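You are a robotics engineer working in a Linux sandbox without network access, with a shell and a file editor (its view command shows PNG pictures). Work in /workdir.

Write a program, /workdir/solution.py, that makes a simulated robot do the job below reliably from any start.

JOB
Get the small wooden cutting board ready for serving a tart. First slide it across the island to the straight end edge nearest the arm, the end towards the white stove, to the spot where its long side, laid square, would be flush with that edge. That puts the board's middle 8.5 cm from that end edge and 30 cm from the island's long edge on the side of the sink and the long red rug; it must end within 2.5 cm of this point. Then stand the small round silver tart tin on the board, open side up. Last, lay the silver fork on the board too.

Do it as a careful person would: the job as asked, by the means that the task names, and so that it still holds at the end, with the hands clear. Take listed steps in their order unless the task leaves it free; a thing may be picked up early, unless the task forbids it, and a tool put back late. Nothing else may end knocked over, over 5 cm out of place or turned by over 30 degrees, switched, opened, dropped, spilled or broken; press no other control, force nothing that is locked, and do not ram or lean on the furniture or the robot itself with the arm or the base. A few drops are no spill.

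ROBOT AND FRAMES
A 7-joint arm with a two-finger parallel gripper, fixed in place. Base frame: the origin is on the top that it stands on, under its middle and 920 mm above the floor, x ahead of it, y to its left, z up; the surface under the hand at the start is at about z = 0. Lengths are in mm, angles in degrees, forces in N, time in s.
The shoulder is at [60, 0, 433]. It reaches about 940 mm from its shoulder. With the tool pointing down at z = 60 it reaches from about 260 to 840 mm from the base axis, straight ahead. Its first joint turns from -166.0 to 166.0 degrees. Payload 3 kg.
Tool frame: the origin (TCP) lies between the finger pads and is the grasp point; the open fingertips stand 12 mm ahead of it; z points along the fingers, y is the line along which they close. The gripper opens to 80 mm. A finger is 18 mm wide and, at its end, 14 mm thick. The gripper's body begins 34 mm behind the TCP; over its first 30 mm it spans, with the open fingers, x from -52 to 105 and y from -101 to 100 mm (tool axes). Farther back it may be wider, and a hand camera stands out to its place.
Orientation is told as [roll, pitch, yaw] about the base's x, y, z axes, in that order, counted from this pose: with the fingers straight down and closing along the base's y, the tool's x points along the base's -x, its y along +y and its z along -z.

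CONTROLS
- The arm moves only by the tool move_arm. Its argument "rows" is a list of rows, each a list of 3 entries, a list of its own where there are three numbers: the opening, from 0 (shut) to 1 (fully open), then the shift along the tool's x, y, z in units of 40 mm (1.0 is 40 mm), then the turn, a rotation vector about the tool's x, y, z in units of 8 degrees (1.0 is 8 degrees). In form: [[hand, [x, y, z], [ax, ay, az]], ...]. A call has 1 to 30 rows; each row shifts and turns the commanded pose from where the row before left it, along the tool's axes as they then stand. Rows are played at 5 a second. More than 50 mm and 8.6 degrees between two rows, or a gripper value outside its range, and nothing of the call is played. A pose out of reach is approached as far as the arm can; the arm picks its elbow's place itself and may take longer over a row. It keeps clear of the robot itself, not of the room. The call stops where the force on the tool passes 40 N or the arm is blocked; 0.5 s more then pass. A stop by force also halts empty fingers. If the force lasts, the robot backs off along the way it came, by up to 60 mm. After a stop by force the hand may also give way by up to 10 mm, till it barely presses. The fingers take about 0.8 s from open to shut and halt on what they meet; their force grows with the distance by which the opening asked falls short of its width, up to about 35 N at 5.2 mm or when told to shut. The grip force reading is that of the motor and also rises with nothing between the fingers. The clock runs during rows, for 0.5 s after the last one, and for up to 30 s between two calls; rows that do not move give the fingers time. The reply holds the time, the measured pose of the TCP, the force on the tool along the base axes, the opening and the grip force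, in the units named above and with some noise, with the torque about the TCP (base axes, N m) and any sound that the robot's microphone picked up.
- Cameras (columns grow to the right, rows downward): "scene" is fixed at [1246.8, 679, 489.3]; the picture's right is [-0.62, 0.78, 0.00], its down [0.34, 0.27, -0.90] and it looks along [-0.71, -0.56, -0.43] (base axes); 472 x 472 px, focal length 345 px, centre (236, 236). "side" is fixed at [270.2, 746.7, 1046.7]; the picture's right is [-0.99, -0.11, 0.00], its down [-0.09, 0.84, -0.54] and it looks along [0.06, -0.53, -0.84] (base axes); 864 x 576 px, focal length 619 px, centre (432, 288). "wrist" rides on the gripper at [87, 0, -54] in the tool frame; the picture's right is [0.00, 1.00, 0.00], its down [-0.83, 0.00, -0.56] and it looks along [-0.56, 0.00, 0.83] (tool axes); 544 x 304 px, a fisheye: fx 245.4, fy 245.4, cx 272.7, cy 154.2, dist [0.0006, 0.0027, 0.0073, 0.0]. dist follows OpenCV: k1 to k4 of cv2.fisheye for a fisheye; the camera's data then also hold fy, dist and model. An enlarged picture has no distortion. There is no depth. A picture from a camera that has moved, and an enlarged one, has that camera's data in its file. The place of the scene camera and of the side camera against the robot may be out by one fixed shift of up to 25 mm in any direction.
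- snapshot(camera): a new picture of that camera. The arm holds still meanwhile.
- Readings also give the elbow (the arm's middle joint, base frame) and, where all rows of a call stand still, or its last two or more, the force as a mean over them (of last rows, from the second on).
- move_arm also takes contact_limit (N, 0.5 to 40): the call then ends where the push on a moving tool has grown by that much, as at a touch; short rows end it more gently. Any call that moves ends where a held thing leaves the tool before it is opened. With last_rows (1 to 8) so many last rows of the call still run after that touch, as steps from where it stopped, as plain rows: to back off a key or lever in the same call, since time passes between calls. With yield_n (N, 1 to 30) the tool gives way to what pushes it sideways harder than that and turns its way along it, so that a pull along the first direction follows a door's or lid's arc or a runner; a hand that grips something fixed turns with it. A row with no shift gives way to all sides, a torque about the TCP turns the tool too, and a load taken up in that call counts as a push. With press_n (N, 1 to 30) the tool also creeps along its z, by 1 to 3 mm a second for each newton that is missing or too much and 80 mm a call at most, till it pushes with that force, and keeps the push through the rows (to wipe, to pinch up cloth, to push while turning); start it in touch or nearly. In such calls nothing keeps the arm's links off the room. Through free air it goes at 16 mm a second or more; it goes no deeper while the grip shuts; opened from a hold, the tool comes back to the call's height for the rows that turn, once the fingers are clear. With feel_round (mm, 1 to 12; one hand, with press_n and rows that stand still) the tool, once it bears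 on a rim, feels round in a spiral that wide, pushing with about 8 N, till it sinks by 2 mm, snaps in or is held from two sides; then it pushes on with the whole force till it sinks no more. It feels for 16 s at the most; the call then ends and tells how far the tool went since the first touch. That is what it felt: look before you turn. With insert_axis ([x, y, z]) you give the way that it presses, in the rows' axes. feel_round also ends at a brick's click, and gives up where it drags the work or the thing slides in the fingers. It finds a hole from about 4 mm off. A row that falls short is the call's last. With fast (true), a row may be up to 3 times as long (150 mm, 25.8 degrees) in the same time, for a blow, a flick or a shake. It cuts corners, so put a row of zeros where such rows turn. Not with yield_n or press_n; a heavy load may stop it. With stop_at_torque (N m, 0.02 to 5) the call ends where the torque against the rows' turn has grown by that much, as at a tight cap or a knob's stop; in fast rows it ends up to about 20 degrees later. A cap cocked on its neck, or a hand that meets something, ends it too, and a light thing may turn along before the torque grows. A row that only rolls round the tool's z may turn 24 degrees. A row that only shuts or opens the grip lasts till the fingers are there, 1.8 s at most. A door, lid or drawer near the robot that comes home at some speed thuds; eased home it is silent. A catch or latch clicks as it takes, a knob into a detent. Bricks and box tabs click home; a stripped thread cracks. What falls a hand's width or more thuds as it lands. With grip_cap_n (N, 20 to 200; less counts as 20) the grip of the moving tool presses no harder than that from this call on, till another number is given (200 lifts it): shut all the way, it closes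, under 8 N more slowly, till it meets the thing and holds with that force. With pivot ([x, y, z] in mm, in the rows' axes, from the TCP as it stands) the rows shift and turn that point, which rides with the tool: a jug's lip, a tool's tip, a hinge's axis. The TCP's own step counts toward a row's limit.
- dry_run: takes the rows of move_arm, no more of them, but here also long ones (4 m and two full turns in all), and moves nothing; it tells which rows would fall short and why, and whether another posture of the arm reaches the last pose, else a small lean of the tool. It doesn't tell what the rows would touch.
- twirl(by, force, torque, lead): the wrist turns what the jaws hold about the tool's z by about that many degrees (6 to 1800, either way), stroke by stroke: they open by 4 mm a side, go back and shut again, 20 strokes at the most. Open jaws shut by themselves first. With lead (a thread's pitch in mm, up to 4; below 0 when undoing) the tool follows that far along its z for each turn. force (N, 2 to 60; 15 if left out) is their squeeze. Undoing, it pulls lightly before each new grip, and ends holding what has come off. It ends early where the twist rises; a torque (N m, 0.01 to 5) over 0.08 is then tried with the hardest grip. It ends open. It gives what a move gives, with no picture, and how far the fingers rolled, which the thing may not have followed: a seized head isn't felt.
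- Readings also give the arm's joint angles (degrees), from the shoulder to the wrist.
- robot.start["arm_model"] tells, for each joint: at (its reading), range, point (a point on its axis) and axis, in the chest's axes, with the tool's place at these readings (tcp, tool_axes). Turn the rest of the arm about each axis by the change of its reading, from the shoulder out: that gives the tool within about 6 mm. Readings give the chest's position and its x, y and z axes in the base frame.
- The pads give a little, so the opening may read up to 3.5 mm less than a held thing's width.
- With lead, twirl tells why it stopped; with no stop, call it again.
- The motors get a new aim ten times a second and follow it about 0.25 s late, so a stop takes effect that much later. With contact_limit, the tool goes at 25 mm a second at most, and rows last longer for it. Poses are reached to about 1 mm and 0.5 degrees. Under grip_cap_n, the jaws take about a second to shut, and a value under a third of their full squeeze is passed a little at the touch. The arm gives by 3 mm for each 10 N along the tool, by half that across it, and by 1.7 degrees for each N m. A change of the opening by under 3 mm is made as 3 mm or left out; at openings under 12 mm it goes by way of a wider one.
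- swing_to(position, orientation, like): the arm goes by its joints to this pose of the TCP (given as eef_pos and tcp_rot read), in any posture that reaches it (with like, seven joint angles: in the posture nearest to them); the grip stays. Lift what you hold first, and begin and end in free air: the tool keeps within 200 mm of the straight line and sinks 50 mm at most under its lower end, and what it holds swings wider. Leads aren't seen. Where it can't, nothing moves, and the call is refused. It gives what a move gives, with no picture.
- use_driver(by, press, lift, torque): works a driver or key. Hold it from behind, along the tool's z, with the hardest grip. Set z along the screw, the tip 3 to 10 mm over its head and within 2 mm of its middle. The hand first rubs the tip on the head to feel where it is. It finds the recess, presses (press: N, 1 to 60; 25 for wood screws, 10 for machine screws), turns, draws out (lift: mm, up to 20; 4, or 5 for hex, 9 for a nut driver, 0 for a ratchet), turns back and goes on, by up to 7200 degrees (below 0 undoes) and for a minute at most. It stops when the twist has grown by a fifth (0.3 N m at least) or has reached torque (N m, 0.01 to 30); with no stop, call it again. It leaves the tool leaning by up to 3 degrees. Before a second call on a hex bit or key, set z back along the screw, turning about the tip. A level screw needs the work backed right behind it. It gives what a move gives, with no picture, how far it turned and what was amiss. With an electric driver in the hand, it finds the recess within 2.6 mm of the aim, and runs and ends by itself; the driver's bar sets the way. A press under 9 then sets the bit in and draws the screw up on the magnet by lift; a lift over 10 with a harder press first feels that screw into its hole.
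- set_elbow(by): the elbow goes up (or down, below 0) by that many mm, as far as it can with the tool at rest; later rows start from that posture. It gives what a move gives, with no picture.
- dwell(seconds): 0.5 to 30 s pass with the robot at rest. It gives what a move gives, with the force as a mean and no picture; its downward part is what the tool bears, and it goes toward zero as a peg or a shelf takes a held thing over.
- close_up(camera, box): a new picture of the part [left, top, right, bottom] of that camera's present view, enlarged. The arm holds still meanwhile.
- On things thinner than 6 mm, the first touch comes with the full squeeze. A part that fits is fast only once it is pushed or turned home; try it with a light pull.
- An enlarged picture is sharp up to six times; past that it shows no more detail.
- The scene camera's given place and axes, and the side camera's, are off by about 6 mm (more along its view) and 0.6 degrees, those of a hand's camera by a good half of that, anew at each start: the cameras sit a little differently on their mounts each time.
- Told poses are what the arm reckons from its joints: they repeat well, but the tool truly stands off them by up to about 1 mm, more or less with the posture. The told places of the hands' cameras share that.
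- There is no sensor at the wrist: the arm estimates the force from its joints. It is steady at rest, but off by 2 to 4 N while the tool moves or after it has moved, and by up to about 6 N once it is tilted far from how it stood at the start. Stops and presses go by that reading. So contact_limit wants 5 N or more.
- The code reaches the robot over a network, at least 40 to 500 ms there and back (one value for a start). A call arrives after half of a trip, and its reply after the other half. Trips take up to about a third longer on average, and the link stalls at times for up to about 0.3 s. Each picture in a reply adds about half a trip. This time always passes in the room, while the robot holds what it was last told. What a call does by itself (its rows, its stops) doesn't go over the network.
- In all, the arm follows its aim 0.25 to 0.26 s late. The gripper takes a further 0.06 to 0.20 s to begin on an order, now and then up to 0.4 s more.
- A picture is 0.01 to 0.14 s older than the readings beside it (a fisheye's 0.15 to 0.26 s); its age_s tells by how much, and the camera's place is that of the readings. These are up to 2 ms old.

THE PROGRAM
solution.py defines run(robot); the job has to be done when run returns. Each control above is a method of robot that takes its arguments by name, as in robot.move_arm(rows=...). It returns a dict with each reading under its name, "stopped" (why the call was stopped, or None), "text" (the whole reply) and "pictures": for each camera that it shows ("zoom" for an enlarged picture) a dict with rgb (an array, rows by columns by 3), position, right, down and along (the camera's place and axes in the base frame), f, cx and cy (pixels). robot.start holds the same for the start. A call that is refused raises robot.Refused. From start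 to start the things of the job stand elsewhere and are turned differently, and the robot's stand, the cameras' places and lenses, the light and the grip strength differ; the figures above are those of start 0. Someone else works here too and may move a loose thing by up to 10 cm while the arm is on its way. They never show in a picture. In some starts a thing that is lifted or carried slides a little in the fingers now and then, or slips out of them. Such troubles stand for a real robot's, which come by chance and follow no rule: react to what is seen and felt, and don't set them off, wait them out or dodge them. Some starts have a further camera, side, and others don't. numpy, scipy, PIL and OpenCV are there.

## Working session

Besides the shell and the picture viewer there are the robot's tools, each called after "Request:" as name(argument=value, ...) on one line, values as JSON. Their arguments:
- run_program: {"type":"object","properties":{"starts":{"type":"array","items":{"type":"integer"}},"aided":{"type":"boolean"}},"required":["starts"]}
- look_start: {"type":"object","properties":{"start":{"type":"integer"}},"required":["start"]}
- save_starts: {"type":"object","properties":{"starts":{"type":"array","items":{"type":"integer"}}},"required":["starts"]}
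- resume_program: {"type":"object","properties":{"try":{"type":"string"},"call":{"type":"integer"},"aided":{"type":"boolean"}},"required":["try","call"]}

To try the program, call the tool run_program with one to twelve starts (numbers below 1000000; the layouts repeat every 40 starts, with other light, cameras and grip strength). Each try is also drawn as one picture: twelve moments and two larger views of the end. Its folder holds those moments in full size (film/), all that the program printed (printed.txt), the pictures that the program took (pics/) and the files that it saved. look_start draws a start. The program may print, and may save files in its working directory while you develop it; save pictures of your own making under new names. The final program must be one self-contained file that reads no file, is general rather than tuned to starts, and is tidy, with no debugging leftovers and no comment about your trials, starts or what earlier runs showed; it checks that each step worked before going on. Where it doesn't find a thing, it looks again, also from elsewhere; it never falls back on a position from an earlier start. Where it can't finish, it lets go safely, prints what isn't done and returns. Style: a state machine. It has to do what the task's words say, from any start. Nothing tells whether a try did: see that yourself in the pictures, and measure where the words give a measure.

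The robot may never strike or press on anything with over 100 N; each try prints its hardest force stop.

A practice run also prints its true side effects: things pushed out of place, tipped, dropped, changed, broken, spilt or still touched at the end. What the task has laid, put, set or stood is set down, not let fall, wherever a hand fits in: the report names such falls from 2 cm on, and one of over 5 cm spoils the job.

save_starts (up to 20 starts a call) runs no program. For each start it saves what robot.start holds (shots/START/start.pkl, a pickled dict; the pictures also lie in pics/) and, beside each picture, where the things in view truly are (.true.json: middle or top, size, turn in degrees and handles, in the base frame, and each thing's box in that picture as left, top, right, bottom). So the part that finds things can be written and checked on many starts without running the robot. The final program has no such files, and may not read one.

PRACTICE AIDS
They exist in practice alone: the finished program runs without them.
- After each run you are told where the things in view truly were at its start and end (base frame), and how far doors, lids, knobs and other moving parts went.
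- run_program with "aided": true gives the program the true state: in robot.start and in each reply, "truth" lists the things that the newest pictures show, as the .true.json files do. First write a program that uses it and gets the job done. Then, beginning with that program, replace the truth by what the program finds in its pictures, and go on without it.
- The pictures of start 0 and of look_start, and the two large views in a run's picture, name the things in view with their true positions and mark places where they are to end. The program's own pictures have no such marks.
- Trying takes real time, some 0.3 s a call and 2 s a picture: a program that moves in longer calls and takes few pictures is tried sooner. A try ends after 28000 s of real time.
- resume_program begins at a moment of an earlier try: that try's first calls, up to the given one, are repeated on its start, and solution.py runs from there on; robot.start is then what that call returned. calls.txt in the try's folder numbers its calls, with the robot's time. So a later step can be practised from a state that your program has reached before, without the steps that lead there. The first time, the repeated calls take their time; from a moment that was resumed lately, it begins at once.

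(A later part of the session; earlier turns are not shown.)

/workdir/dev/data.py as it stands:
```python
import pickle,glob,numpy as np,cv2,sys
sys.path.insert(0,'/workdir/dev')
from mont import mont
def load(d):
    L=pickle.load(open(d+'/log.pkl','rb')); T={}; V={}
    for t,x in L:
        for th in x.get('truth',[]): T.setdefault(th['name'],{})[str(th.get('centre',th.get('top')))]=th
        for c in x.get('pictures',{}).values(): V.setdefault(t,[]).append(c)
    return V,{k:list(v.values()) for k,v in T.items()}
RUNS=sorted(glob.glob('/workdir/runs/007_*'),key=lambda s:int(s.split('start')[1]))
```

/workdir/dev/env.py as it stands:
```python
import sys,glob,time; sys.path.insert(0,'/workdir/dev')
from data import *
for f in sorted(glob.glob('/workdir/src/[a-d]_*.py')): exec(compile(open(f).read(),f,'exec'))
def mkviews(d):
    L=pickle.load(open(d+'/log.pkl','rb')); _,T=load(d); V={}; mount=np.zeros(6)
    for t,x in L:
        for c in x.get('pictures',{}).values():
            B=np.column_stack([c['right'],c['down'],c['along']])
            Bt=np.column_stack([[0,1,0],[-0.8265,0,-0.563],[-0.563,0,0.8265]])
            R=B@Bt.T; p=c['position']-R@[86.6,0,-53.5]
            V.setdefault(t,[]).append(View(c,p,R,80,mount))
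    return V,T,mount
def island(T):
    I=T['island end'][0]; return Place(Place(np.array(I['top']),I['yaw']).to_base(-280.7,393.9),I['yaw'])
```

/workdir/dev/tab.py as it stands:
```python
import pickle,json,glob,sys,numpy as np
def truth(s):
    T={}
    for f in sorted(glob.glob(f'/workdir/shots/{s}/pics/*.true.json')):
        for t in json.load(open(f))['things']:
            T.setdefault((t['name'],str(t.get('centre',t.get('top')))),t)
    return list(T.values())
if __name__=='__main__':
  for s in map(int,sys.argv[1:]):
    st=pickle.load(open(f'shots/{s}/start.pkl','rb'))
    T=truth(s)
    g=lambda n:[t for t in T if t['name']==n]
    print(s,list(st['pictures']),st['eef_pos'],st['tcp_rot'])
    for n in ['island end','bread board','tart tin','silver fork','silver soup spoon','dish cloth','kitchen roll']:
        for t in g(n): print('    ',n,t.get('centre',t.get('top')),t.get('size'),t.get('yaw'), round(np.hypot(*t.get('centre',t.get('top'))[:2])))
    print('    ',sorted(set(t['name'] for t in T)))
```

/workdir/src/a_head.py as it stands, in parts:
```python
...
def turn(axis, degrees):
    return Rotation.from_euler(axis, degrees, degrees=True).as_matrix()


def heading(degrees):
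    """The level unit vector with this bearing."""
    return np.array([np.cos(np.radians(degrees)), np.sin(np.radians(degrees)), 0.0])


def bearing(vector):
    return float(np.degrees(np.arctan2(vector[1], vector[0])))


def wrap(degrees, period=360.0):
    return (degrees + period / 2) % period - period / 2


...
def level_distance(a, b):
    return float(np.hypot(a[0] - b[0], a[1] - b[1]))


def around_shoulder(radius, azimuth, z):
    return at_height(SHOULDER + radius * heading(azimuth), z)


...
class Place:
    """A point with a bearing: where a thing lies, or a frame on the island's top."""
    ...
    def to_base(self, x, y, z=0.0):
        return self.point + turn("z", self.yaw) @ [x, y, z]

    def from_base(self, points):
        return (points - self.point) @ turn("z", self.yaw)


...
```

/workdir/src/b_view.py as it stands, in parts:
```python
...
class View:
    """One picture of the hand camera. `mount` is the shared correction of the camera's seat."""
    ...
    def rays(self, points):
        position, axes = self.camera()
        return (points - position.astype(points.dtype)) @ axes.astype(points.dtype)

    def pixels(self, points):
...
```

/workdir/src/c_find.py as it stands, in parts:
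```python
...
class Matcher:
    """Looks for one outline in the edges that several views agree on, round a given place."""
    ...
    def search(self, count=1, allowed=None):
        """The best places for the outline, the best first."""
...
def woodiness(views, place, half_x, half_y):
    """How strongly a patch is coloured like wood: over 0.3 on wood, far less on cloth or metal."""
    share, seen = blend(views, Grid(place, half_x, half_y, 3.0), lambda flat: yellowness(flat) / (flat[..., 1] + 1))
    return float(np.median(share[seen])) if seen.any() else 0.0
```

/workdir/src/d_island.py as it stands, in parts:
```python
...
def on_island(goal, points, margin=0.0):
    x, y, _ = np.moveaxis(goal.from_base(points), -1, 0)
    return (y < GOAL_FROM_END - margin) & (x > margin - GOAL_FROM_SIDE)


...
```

View /workdir/start0/pics/000_side.png

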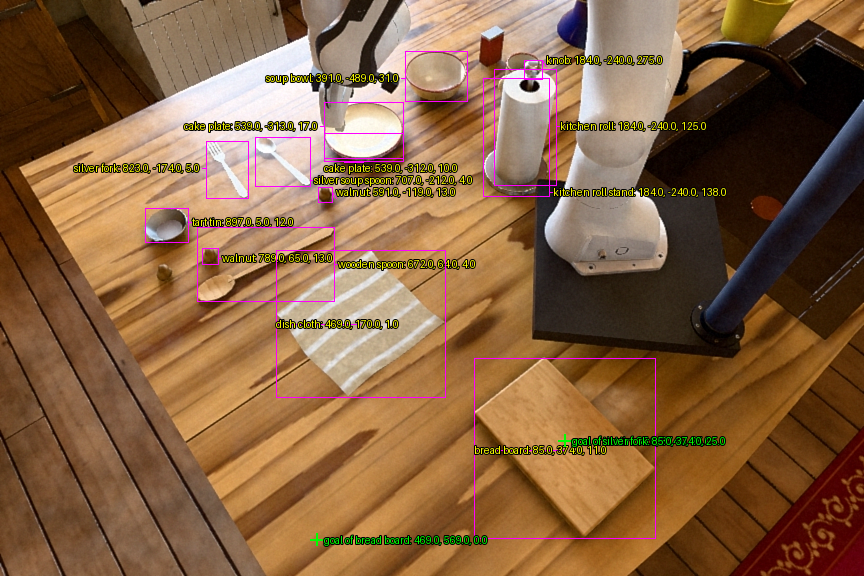

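View /workdir/dev/m_scene.png

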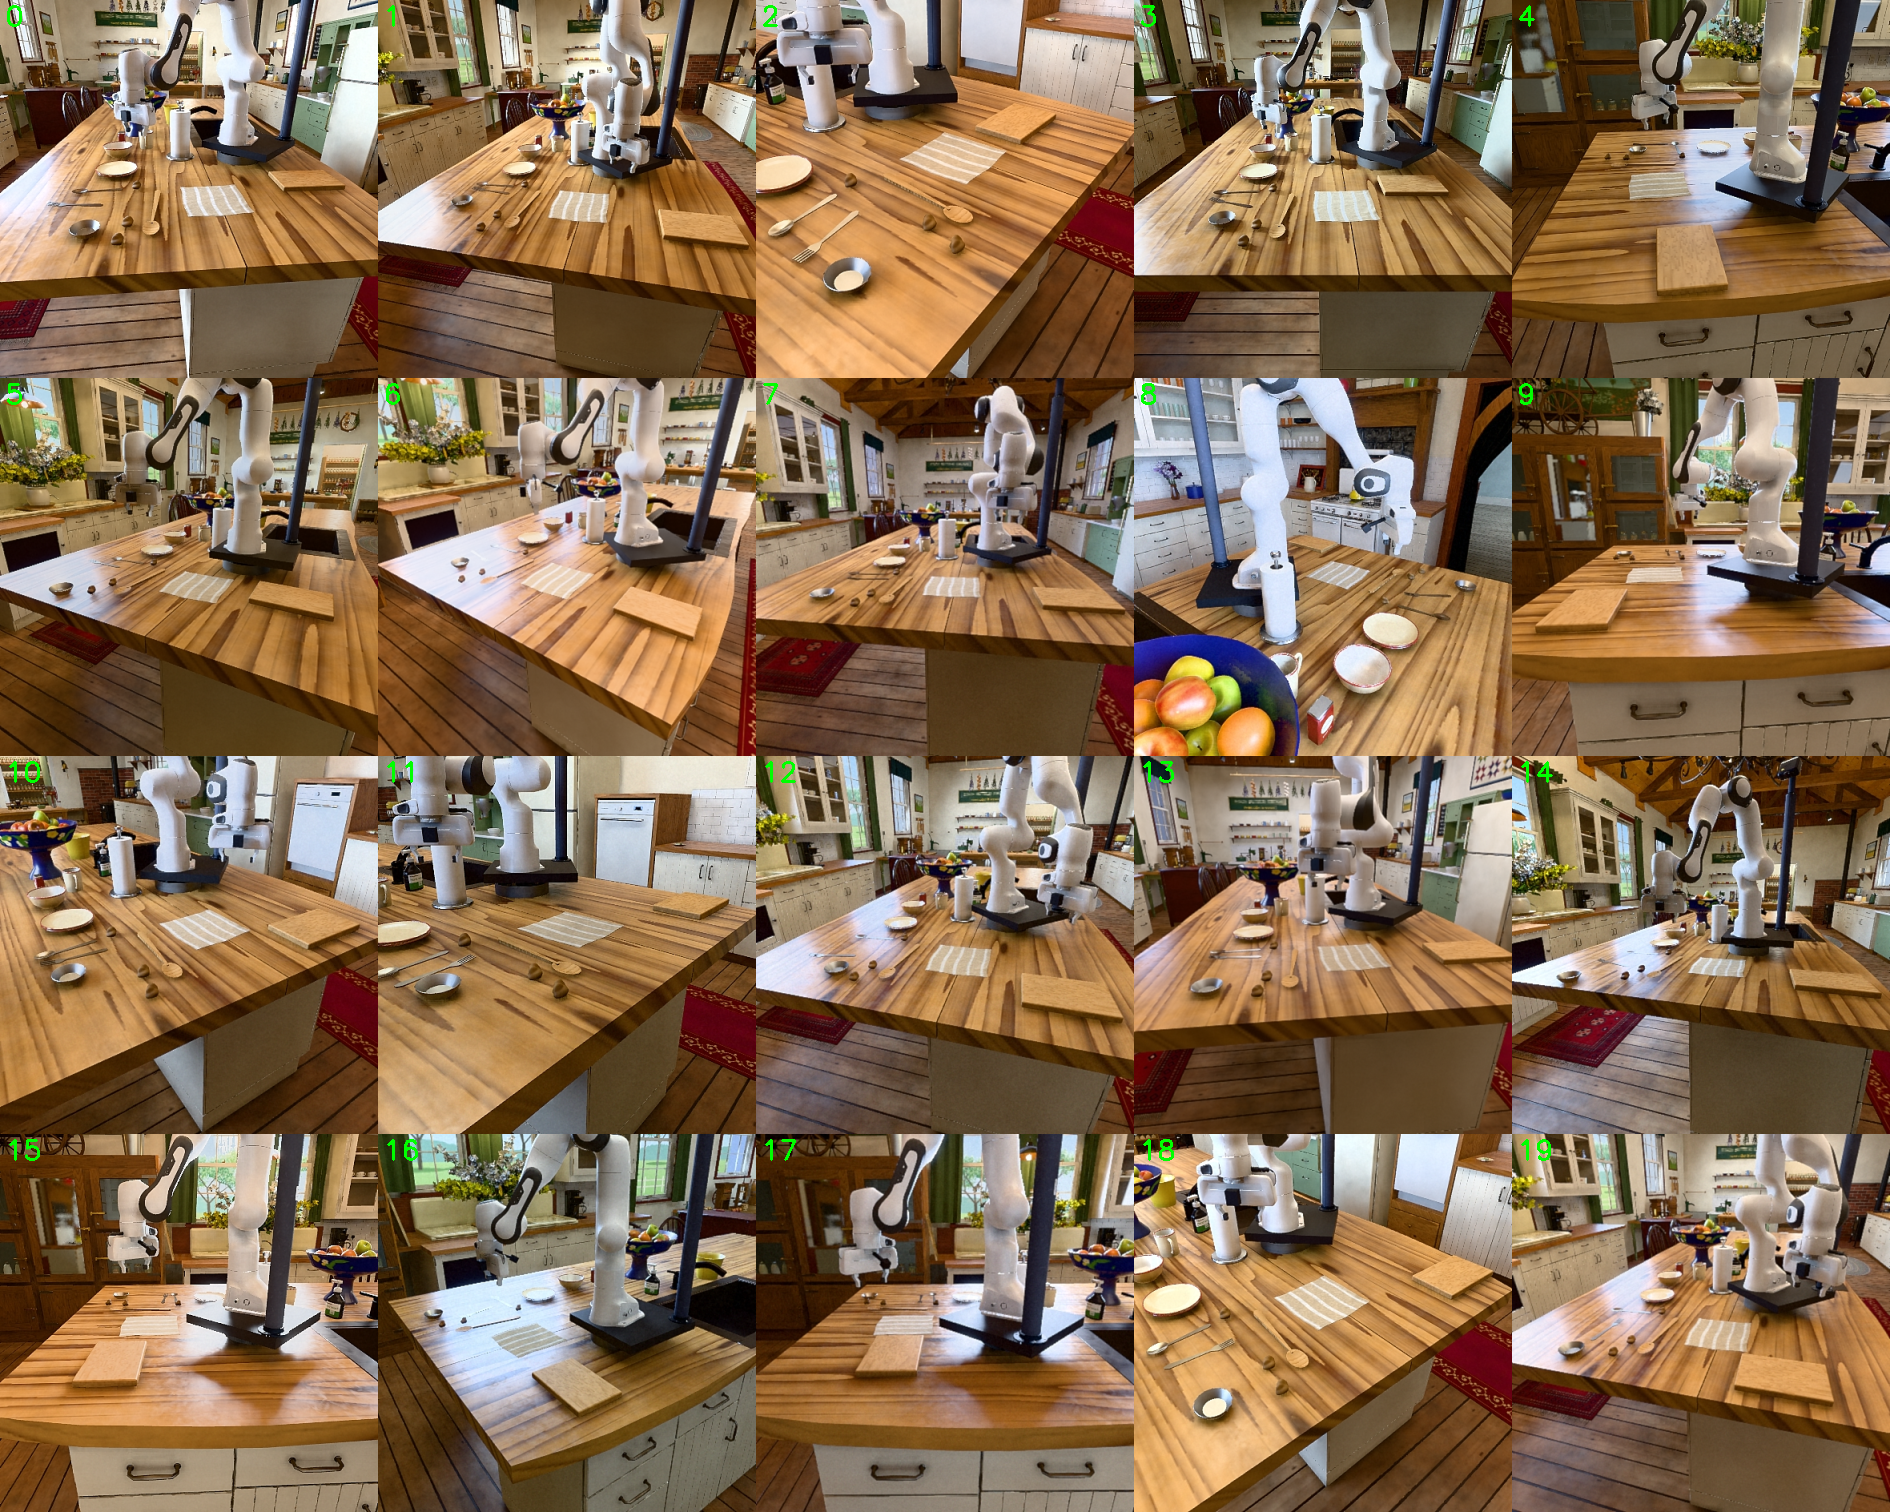

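```bash
cd /workdir; cat > dev/tab2.py <<'E'
import sys; sys.path.insert(0,'/workdir/dev')
from env import *
from tab import truth
for s in range(20):
    st=pickle.load(open(f'/workdir/shots/{s}/start.pkl','rb')); T={}
    for t in truth(s): T.setdefault(t['name'],[]).append(t)
    I=island(T); o='%2d yaw%4d base%s'%(s,I.yaw,I.from_base(np.zeros(3))[:2].round().astype(int))
    for n in ('bread board','tart tin','silver fork'):
        if n in T:
            c=np.array(T[n][0]['centre']); o+=' | %s r%d az%d y%d %s'%(n[-4:],np.hypot(c[0]-60,c[1]),bearing(c-SHOULDER),wrap(T[n][0]['yaw']-(I.yaw if n!='silver fork' else bearing(c-SHOULDER))),I.from_base(c)[:2].round().astype(int))
    print(o,'| goal r%d az%d'%(level_distance(I.point,SHOULDER),bearing(I.point-SHOULDER)),np.round(st['eef_pos']).astype(int),np.round(st['tcp_rot']).astype(int))
print(st['arm_model']); print([k for k in st])
E
python dev/tab2.py
```

```text
 0 yaw -45 base[  71 -734] | oard r374 az86 y0 [-134 -409] |  tin r837 az0 y126 [701 -96] | fork r782 az-12 y-37 [ 776 -275] | goal r700 az54 [ 533 -171  212] [0 0 0]
 1 yaw -45 base[ 170 -684] | oard r577 az85 y0 [-158 -199] |  tin r718 az-6 y121 [ 772 -191] | fork r589 az-12 y-36 [ 710 -324] | goal r675 az63 [270 332 203] [0 0 0]
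 2 yaw -45 base[ 121 -684] | oard r437 az70 y0 [ -26 -247] |  tin r803 az-6 y14 [ 795 -144] | fork r674 az-12 y-21 [ 733 -280] | goal r661 az59 [ 466 -134  261] [0 0 0]
 3 yaw -45 base[  71 -734] | oard r286 az71 y0 [ -15 -435] |  tin r795 az-3 y62 [ 704 -160] | fork r723 az-11 y-51 [ 717 -293] | goal r700 az54 [ 492 -242  227] [0 0 0]
 4 yaw -45 base[ 120 -734] | oard r488 az91 y0 [-194 -358] |  tin r723 az0 y174 [ 675 -181] | fork r778 az-9 y52 [ 798 -243] | goal r710 az58 [450 181 245] [0 0 0]
 5 yaw -90 base[ 171 -584] | oard r313 az48 y0 [ -63 -315] |  tin r752 az-45 y-118 [705   6] | fork r659 az-69 y-20 [ 790 -297] | goal r551 az18 [ 320 -364  272] [0 0 0]
 6 yaw -45 base[  71 -685] | oard r438 az80 y0 [-140 -284] |  tin r807 az-5 y-55 [ 739 -132] | fork r747 az-13 y134 [ 748 -248] | goal r651 az54 [511 101 302] [0 0 0]
 7 yaw -45 base[  71 -685] | oard r542 az76 y0 [-173 -182] |  tin r848 az-4 y154 [759 -91] | fork r654 az-14 y-21 [ 680 -315] | goal r651 az54 [323 316 292] [0 0 0]
 8 yaw -45 base[ 170 -684] | oard r678 az70 y0 [-78 -28] |  tin r810 az-1 y103 [805 -88] | fork r624 az-5 y173 [ 693 -242] | goal r675 az63 [ 464 -135  260] [0 0 0]
 9 yaw -45 base[  71 -734] | oard r603 az65 y0 [ -94 -125] |  tin r857 az1 y-147 [700 -67] | fork r766 az-15 y-22 [ 779 -312] | goal r700 az54 [ 545 -130  232] [0 0 0]
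10 yaw -45 base[ 120 -734] | oard r652 az61 y0 [-18 -64] |  tin r754 az-6 y-99 [ 752 -220] | fork r659 az-11 y-37 [ 710 -324] | goal r710 az58 [330 300 219] [0 0 0]
11 yaw -45 base[  71 -734] | oard r645 az70 y0 [-167 -110] |  tin r790 az-8 y-164 [ 750 -222] | fork r702 az-12 y148 [ 703 -310] | goal r700 az54 [ 469 -193  206] [0 0 0]
12 yaw -45 base[ 120 -734] | oard r620 az68 y0 [ -81 -121] |  tin r815 az4 y0 [693 -72] | fork r814 az-5 y-24 [ 792 -174] | goal r710 az58 [163 422 200] [0 0 0]
13 yaw -45 base[ 121 -684] | oard r498 az83 y0 [-149 -252] |  tin r810 az0 y-71 [746 -79] | fork r633 az-14 y-34 [ 711 -323] | goal r661 az59 [528 149 279] [0 0 0]
14 yaw -90 base[ 171 -584] | oard r463 az43 y0 [-147 -187] |  tin r835 az-49 y110 [802  24] | fork r678 az-60 y-40 [ 764 -195] | goal r551 az18 [ 332 -354  205] [0 0 0]
15 yaw -45 base[ 170 -684] | oard r514 az76 y0 [ -58 -204] |  tin r776 az1 y25 [747 -78] | fork r589 az-12 y-36 [ 710 -324] | goal r675 az63 [337 281 251] [0 0 0]
16 yaw -90 base[  71 -584] | oard r339 az31 y0 [-106 -234] |  tin r817 az-54 y31 [733 -45] | fork r663 az-63 y77 [ 665 -229] | goal r528 az7 [ 391 -287  250] [0 0 0]
17 yaw -45 base[ 121 -684] | oard r397 az71 y0 [ -14 -286] |  tin r829 az2 y147 [719 -26] | fork r617 az-12 y148 [ 685 -312] | goal r661 az59 [349 338 216] [0 0 0]
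18 yaw -45 base[ 120 -734] | oard r688 az74 y0 [-181  -95] |  tin r837 az0 y-113 [749 -94] | fork r675 az-7 y137 [ 702 -285] | goal r710 az58 [485  -8 297] [0 0 0]
19 yaw -45 base[ 121 -634] | oard r552 az57 y0 [ 46 -52] |  tin r820 az0 y116 [748 -17] | fork r685 az-10 y-129 [ 726 -200] | goal r614 az60 [200 378 235] [0 0 0]
{'at': [68.35, -1.61, 1.32, 155.67, 0.08, 25.95, 69.59], 'range': [[-164.0, 164.0], [-99.0, 99.0], [-164.0, 164.0], [6.0, 174.0], [-164.0, 164.0], [-33.0, 179.0], [-209.0, 119.0]], 'point': [[60.0, 0.0, 0.0], [60.0, 0.0, 0.0], [56.7, -8.3, 315.9], [85.4, 69.1, 318.2], [169.7, 296.1, 9.0], [169.7, 296.1, 9.0], [200.4, 378.6, -98.0]], 'axis': [[0.0, 0.0, 1.0], [-0.9294, 0.369, 0.0], [-0.0104, -0.0261, 0.9996], [-0.9377, 0.3474, -0.0006], [0.1525, 0.41, -0.8992], [-0.9373, 0.3485, -0.0001], [0.0, -0.0002, -1.0]], 'slides': [False, False, False, False, False, False, False], 'tcp': [200.4, 378.5, -198.0], 'tool_axes': [[-1.0, -0.0002, 0.0], [-0.0002, 1.0, -0.0002], [0.0, -0.0002, -1.0]]}
['stopped', 'text', 't', 'eef_pos', 'tcp_rot', 'wrist_force', 'torque', 'finger_gap', 'gripper_force', 'joint angles', 'elbow', 'chest position', 'chest axes', 'pictures', 'arm_model']
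```

```bash
cd /workdir; cat > src/e_arm.py <<'E'


# ---------------------------------------------------------------------------- the arm

@dataclass
class Pose:
    """The tool's point, and its axes as columns."""
    point: np.ndarray
    axes: np.ndarray

    def raised(self, by):
        return Pose(self.point + by * UP, self.axes)

    def backed(self, by):
        return Pose(self.point - by * self.axes[:, 2], self.axes)

    def at(self, place):
        """This pose, given in a thing's own frame, for the thing lying at that place."""
        return Pose(place.to_base(*self.point), turn("z", place.yaw) @ self.axes)

    def attitude(self):
        """As seen from the shoulder: the tool's lean (two parts of a rotation vector) and its twist."""
        local = turn("z", -bearing(self.point - SHOULDER)) @ self.axes @ TOOL_DOWN
        _, _, sine, cosine = Rotation.from_matrix(local).as_quat()
        twist = wrap(2 * np.degrees(np.arctan2(sine, cosine)) - TWIST_MIDDLE) + TWIST_MIDDLE
        lean = Rotation.from_matrix(local @ turn("z", -twist)).as_rotvec(degrees=True)
        return np.array([lean[0], lean[1], twist])

    def strain(self):
        """0 where the arm is at ease, rising towards the limits of its reach and its twist."""
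        z = self.axes[:, 2]
        to_shoulder = SHOULDER - self.point + WRIST_BEHIND * z
        along = to_shoulder @ z
        stretch = np.hypot(along, np.linalg.norm(to_shoulder - along * z) - WRIST_ASIDE)
        twist = abs(self.attitude()[2] - TWIST_MIDDLE)
        return (max(stretch - EASY_STRETCH, 0) / 4) ** 2 + (max(twist - EASY_TWIST, 0) / 4) ** 2


def camera_pose(camera, azimuth, lean):
    """The pose that has the camera at that point, facing that way, the tool leaning out by `lean`."""
    axes = turn("z", azimuth) @ turn("y", -lean) @ TOOL_DOWN
    return Pose(camera - axes @ CAMERA_IN_TOOL, axes)


def viewpoint(target, height, swing=0.0):
    """A pose in reach from which the camera looks steeply down on the target, past the fingers."""
    azimuth = bearing(target - SHOULDER) + swing
    spot = target - 0.3 * height * heading(azimuth)
    radius = np.clip(level_distance(spot, SHOULDER), *CAMERA_RADII)
    camera = around_shoulder(radius, bearing(spot - SHOULDER), height)
    tilt = np.degrees(np.arctan2((target - camera) @ heading(azimuth), height))
    return camera_pose(camera, azimuth, tilt - CLEAR_SIGHT)


def leg(start, end, straight=False):
    """Poses from one to another, round the shoulder or straight, never twisting through the stop."""
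    def polar(point):
        return np.array([level_distance(point, SHOULDER), bearing(point - SHOULDER), point[2]])

    first, last = start.attitude(), end.attitude()
    swing = abs(polar(end.point)[1] - polar(start.point)[1]) + abs(last[2] - first[2])
    way = []
    for share in np.linspace(0, 1, 2 + int(swing / 24))[1:]:
        if straight:
            point = start.point + share * (end.point - start.point)
        else:
            point = around_shoulder(*(polar(start.point) + share * (polar(end.point) - polar(start.point))))
        roll, pitch, twist = first + share * (last - first)
        lean = Rotation.from_rotvec([roll, pitch, 0], degrees=True).as_matrix()
        way.append(Pose(point, turn("z", bearing(point - SHOULDER)) @ lean @ turn("z", twist) @ TOOL_DOWN))
    return way


def hand_points(opening):
    """Points on the underside of the fingers and, with some room to spare, of the hand and its camera."""
    fingers = [(x, side * (opening / 2 + y), z) for side in (-1, 1) for x in (-9, 9)
               for y, z in ((0, FINGERTIP), (14, FINGERTIP), (26, -20))]
    body = product((-20, 0, 20), range(-100, 101, 10), [-30])
    back = product([-52], range(-40, 41, 20), [-42])
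    camera = product((90, 105), (-22, 0, 22), [-36])
    return np.array([*fingers, *body, *back, *camera], float)


class Arm:
    """The robot's controls in terms of poses and views."""

    def __init__(self, robot):
        self.robot, self.reading = robot, robot.start
        self.opening = FULL_OPENING
        self.mount = np.zeros(6)

    @property
    def pose(self):
        return Pose(np.array(self.reading["eef_pos"], float), turn("xyz", self.reading["tcp_rot"]) @ TOOL_DOWN)

    @property
    def gap(self):
        return self.reading["finger_gap"]

    def row(self, shift=np.zeros(3), rotation=np.zeros(3)):
        return [self.opening / FULL_OPENING, (shift / 40).tolist(), (rotation / 8).tolist()]

    def rows(self, way, step, spin):
        rows, pose = [], self.pose
        for target in way:
            shift = target.point - pose.point
            rotation = Rotation.from_matrix(pose.axes.T @ target.axes).as_rotvec(degrees=True)
            count = 1 + int(max(np.linalg.norm(shift) / step, np.linalg.norm(rotation) / spin))
            for i in range(count):
                axes = pose.axes @ Rotation.from_rotvec(rotation * i / count, degrees=True).as_matrix()
                rows.append(self.row(shift @ axes / count, rotation / count))
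            pose = target
        return rows

    def play(self, rows, **options):
        """Play rows, in as many calls as they need; False if a call was stopped."""
        for first in range(0, len(rows), 30):
            self.reading = self.robot.move_arm(rows=rows[first:first + 30], **options)
            if self.reading["stopped"]:
                return False
        return True

    def can_follow(self, way):
        rows = self.rows(way, np.inf, np.inf)
        return "every row is in reach" in self.robot.dry_run(rows=rows[:30])["text"]

    def follow(self, way, step=45, **options):
        return self.play(self.rows(way, step, 8), **options)

    def route(self, pose):
        """The way of the empty hand to a pose, over the things on the island."""
        start = self.pose
        clear = start.raised(max(TRAVEL_HEIGHT - start.point[2], 0))
        return [clear, *leg(clear, pose)]

    def move(self, way, step=45):
        """Go this way through free air and come to rest; False if the hand didn't arrive."""
        for rest in (way, way[-1:]):
            if not self.play(self.rows(rest, step, 8) + [self.row()] * 2):
                return False
            miss = np.linalg.norm(self.pose.point - way[-1].point)
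            if miss < 2 or miss > 40:
                break
        return miss < 5

    def feel(self, pose, beyond=0.0):
        """Creep to a pose, and on downwards, till the hand meets something; its height over the pose then."""
        for _ in range(4):
            before = self.pose.point
            arrived = self.follow([pose.raised(-beyond)], step=10, contact_limit=TOUCH_FORCE)
            height = self.pose.point[2] - pose.point[2]
            if arrived or abs(height) < 2 or np.linalg.norm(self.pose.point - before) < 2:
                break
        return height

    def grip(self, opening):
        if opening != self.opening:
            self.opening = opening
            self.play([self.row()] * 3)

    def view(self, reply, name):
        return View(reply["pictures"][name], self.pose.point, self.pose.axes, self.gap, self.mount)

    def snap(self):
        return self.view(self.robot.snapshot(camera="wrist"), "wrist")

    def look(self, pose):
        self.opening = FULL_OPENING
        self.move(self.route(pose))
        return self.snap()

    def zoom(self, view, point, radius):
        """An enlarged picture of what lies round a point in the present view."""
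        centre = np.array(view.pixels(point))
        half = view.picture["f"] * radius / np.linalg.norm(view.rays(point))
        size = np.array(view.picture["rgb"].shape[1::-1])
        low, high = np.clip(centre - half, 0, size - 40), np.clip(centre + half, 40, size)
        return self.view(self.robot.close_up(camera="wrist", box=[int(n) for n in (*low, *high)]), "zoom")
E
cat > dev/t_wood.py <<'E'
from env import *
M=pickle.load(open('mounts.pkl','rb'))
for d in RUNS:
    V,T,m=mkviews(d); m[:]=M[d][2]; I=island(T); B=T['bread board'][0]; P=Place(np.array(B['top']) if 'top' in B else np.array(B['centre']),B['yaw'])
    v=V['board'][:1]; print(d[-7:],'board %.2f  around %.2f | ring: board %.2f cloth %.2f island %.2f'%(woodiness(v,P,100,60),woodiness(v,Place(I.to_base(100,-200),I.yaw),300,200),woodiness(V['ring1'],P,100,60),woodiness(V['ring1'],Place(I.to_base(280,-290),I.yaw),100,60),woodiness(V['ring1'],Place(I.to_base(100,-150),I.yaw),350,200)))
    if d.endswith('t0'):
        for n in T: print('   ',n,[ (I.from_base(np.array(t.get('centre',t.get('top')))).round().tolist(),t.get('size'),t.get('yaw')) for t in T[n]])
E
cd dev; python t_wood.py
```

```text
_start0 board 0.44  around 0.50 | ring: board 0.44 cloth 0.18 island 0.52
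    bread board [([-134.0, -409.0, 11.0], [260.0, 170.0, 22.0], -45.0)]
    island end [([281.0, -394.0, 0.0], [1040.0, 880.0], -45.0)]
    tart tin [([701.0, -96.0, 12.0], [84.0, 84.0, 24.0], 81.0)]
    silver fork [([776.0, -275.0, 5.0], [190.0, 24.0, 9.0], -50.0)]
    walnut [([573.0, -400.0, 13.0], [38.0, 31.0, 30.0], -58.0), ([583.0, -130.0, 13.0], [38.0, 31.0, 30.0], -52.0), ([602.0, -40.0, 13.0], [38.0, 31.0, 30.0], -46.0)]
    cake plate [([673.0, -574.0, 17.0], [175.0, 177.0, 20.0], -45.0), ([672.0, -574.0, 10.0], [175.0, 177.0, 20.0], -45.0)]
    silver soup spoon [([721.0, -384.0, 4.0], [190.0, 40.0, 7.0], -40.0)]
    wooden spoon [([501.0, -214.0, 4.0], [300.0, 52.0, 8.0], 40.0)]
    knob [([371.0, -774.0, 275.0], [31.0, 33.0, 25.0], -45.0)]
    kitchen roll [([371.0, -774.0, 125.0], [99.0, 99.0, 225.0], -45.0)]
    soup bowl [([693.0, -803.0, 31.0], [144.0, 146.0, 61.0], -48.0)]
    kitchen roll stand [([371.0, -774.0, 138.0], [148.0, 148.0, 275.0], -45.0)]
    dish cloth [([282.0, -282.0, 1.0], None, None)]
    stoneware mug [([551.0, -936.0, 46.0], [113.0, 81.0, 92.0], 45.0)]
_start1 board 0.40  around 0.52 | ring: board 0.41 cloth 0.17 island 0.51
_start3 board 0.31  around 0.41 | ring: board 0.30 cloth 0.10 island 0.43
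_start4 board 0.45  around 0.57 | ring: board 0.45 cloth 0.23 island 0.56
_start5 board 0.43  around 0.53 | ring: board 0.42 cloth 0.21 island 0.50
_start7 board 0.34  around 0.35 | ring: board 0.35 cloth 0.15 island 0.37
_start8 board 0.38  around 0.40 | ring: board 0.38 cloth 0.15 island 0.42
_start9 board 0.40  around 0.39 | ring: board 0.40 cloth 0.19 island 0.42
start11 board 0.44  around 0.45 | ring: board 0.45 cloth 0.24 island 0.51
start12 board 0.40  around 0.39 | ring: board 0.41 cloth 0.21 island 0.42
start14 board 0.42  around 0.51 | ring: board 0.43 cloth 0.18 island 0.50
start15 board 0.44  around 0.55 | ring: board 0.45 cloth 0.23 island 0.55
```

```bash
cd /workdir; cat > dev/t_r2.py <<'E'
from env import *
M=pickle.load(open('mounts.pkl','rb'))
def err(p,t,per): return '%.2f d%.0f'%(p.score,level_distance(p.point,t['centre']))
for d in RUNS:
    V,T,m=mkviews(d); m[:]=M[d][2]; I=island(T); t=time.time()
    C=Place(I.to_base(290,-280),I.yaw); on=lambda P:on_island(I,P)
    for key in ('ring2','ring2z'):
        b=Matcher(FORK,V[key],C,680,420,2.5).search(6,allowed=on); B=T['silver fork'][0]
        print(d[-7:],key,[err(p,B,360)+' w%.2f'%woodiness(V['ring2'],p,90,45) for p in b][:4],'%.1fs'%(time.time()-t))
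E
cd dev; python t_r2.py
```

```text
_start0 ring2 ['0.64 d2 w0.38', '0.51 d825 w0.53', '0.50 d121 w0.38', '0.50 d293 w0.45'] 1.1s
_start0 ring2z ['0.67 d2 w0.38', '0.54 d295 w0.45', '0.48 d333 w0.46', '0.48 d666 w0.48'] 2.1s
_start1 ring2 ['0.62 d1 w0.41', '0.46 d342 w0.31', '0.46 d359 w0.60', '0.43 d608 w0.58'] 1.0s
_start1 ring2z ['0.65 d0 w0.41', '0.48 d61 w0.40', '0.47 d355 w0.59', '0.46 d600 w0.56'] 2.0s
_start3 ring2 ['0.63 d2 w0.32', '0.54 d240 w0.38', '0.53 d91 w0.31', '0.47 d777 w0.45'] 1.1s
_start3 ring2z ['0.66 d1 w0.32', '0.55 d241 w0.38', '0.53 d90 w0.31', '0.47 d280 w0.39'] 2.2s
_start4 ring2 ['0.62 d0 w0.44', '0.54 d161 w0.43', '0.51 d841 w0.57', '0.49 d373 w0.57'] 0.9s
_start4 ring2z ['0.62 d1 w0.44', '0.53 d314 w0.46', '0.51 d673 w0.48', '0.51 d161 w0.43'] 1.8s
_start5 ring2 ['0.69 d0 w0.41', '0.47 d117 w0.38', '0.44 d114 w0.43', '0.44 d141 w0.45'] 1.1s
_start5 ring2z ['0.74 d1 w0.41', '0.55 d110 w0.41', '0.48 d118 w0.38', '0.47 d395 w0.50'] 2.1s
_start7 ring2 ['0.73 d1 w0.30', '0.58 d80 w0.27', '0.48 d328 w0.38', '0.46 d217 w0.28'] 0.9s
_start7 ring2z ['0.75 d0 w0.30', '0.57 d79 w0.27', '0.51 d212 w0.31', '0.49 d593 w0.32'] 1.8s
_start8 ring2 ['0.69 d2 w0.36', '0.47 d282 w0.46', '0.45 d416 w0.32', '0.45 d146 w0.40'] 1.0s
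_start8 ring2z ['0.71 d2 w0.36', '0.52 d145 w0.36', '0.47 d545 w0.44', '0.47 d294 w0.46'] 2.1s
_start9 ring2 ['0.71 d2 w0.33', '0.57 d93 w0.33', '0.53 d306 w0.37', '0.49 d675 w0.37'] 0.9s
_start9 ring2z ['0.74 d1 w0.33', '0.55 d92 w0.33', '0.54 d306 w0.37', '0.51 d670 w0.37'] 1.8s
start11 ring2 ['0.72 d3 w0.41', '0.57 d78 w0.41', '0.49 d215 w0.41', '0.48 d230 w0.45'] 1.0s
start11 ring2z ['0.74 d1 w0.41', '0.55 d77 w0.41', '0.52 d231 w0.45', '0.51 d603 w0.45'] 2.1s
start12 ring2 ['0.70 d3 w0.40', '0.53 d219 w0.35', '0.49 d656 w0.38', '0.47 d337 w0.43'] 0.9s
start12 ring2z ['0.74 d4 w0.40', '0.54 d313 w0.36', '0.51 d218 w0.35', '0.51 d655 w0.38'] 1.8s
start14 ring2 ['0.68 d1 w0.38', '0.46 d406 w0.29', '0.42 d391 w0.38', '0.42 d139 w0.42'] 1.0s
start14 ring2z ['0.70 d1 w0.38', '0.48 d193 w0.37', '0.46 d418 w0.29', '0.45 d320 w0.53'] 2.0s
start15 ring2 ['0.60 d3 w0.42', '0.46 d352 w0.49', '0.45 d219 w0.46', '0.44 d135 w0.43'] 0.9s
start15 ring2z ['0.70 d2 w0.42', '0.54 d63 w0.41', '0.48 d356 w0.49', '0.44 d597 w0.45'] 1.7s
```

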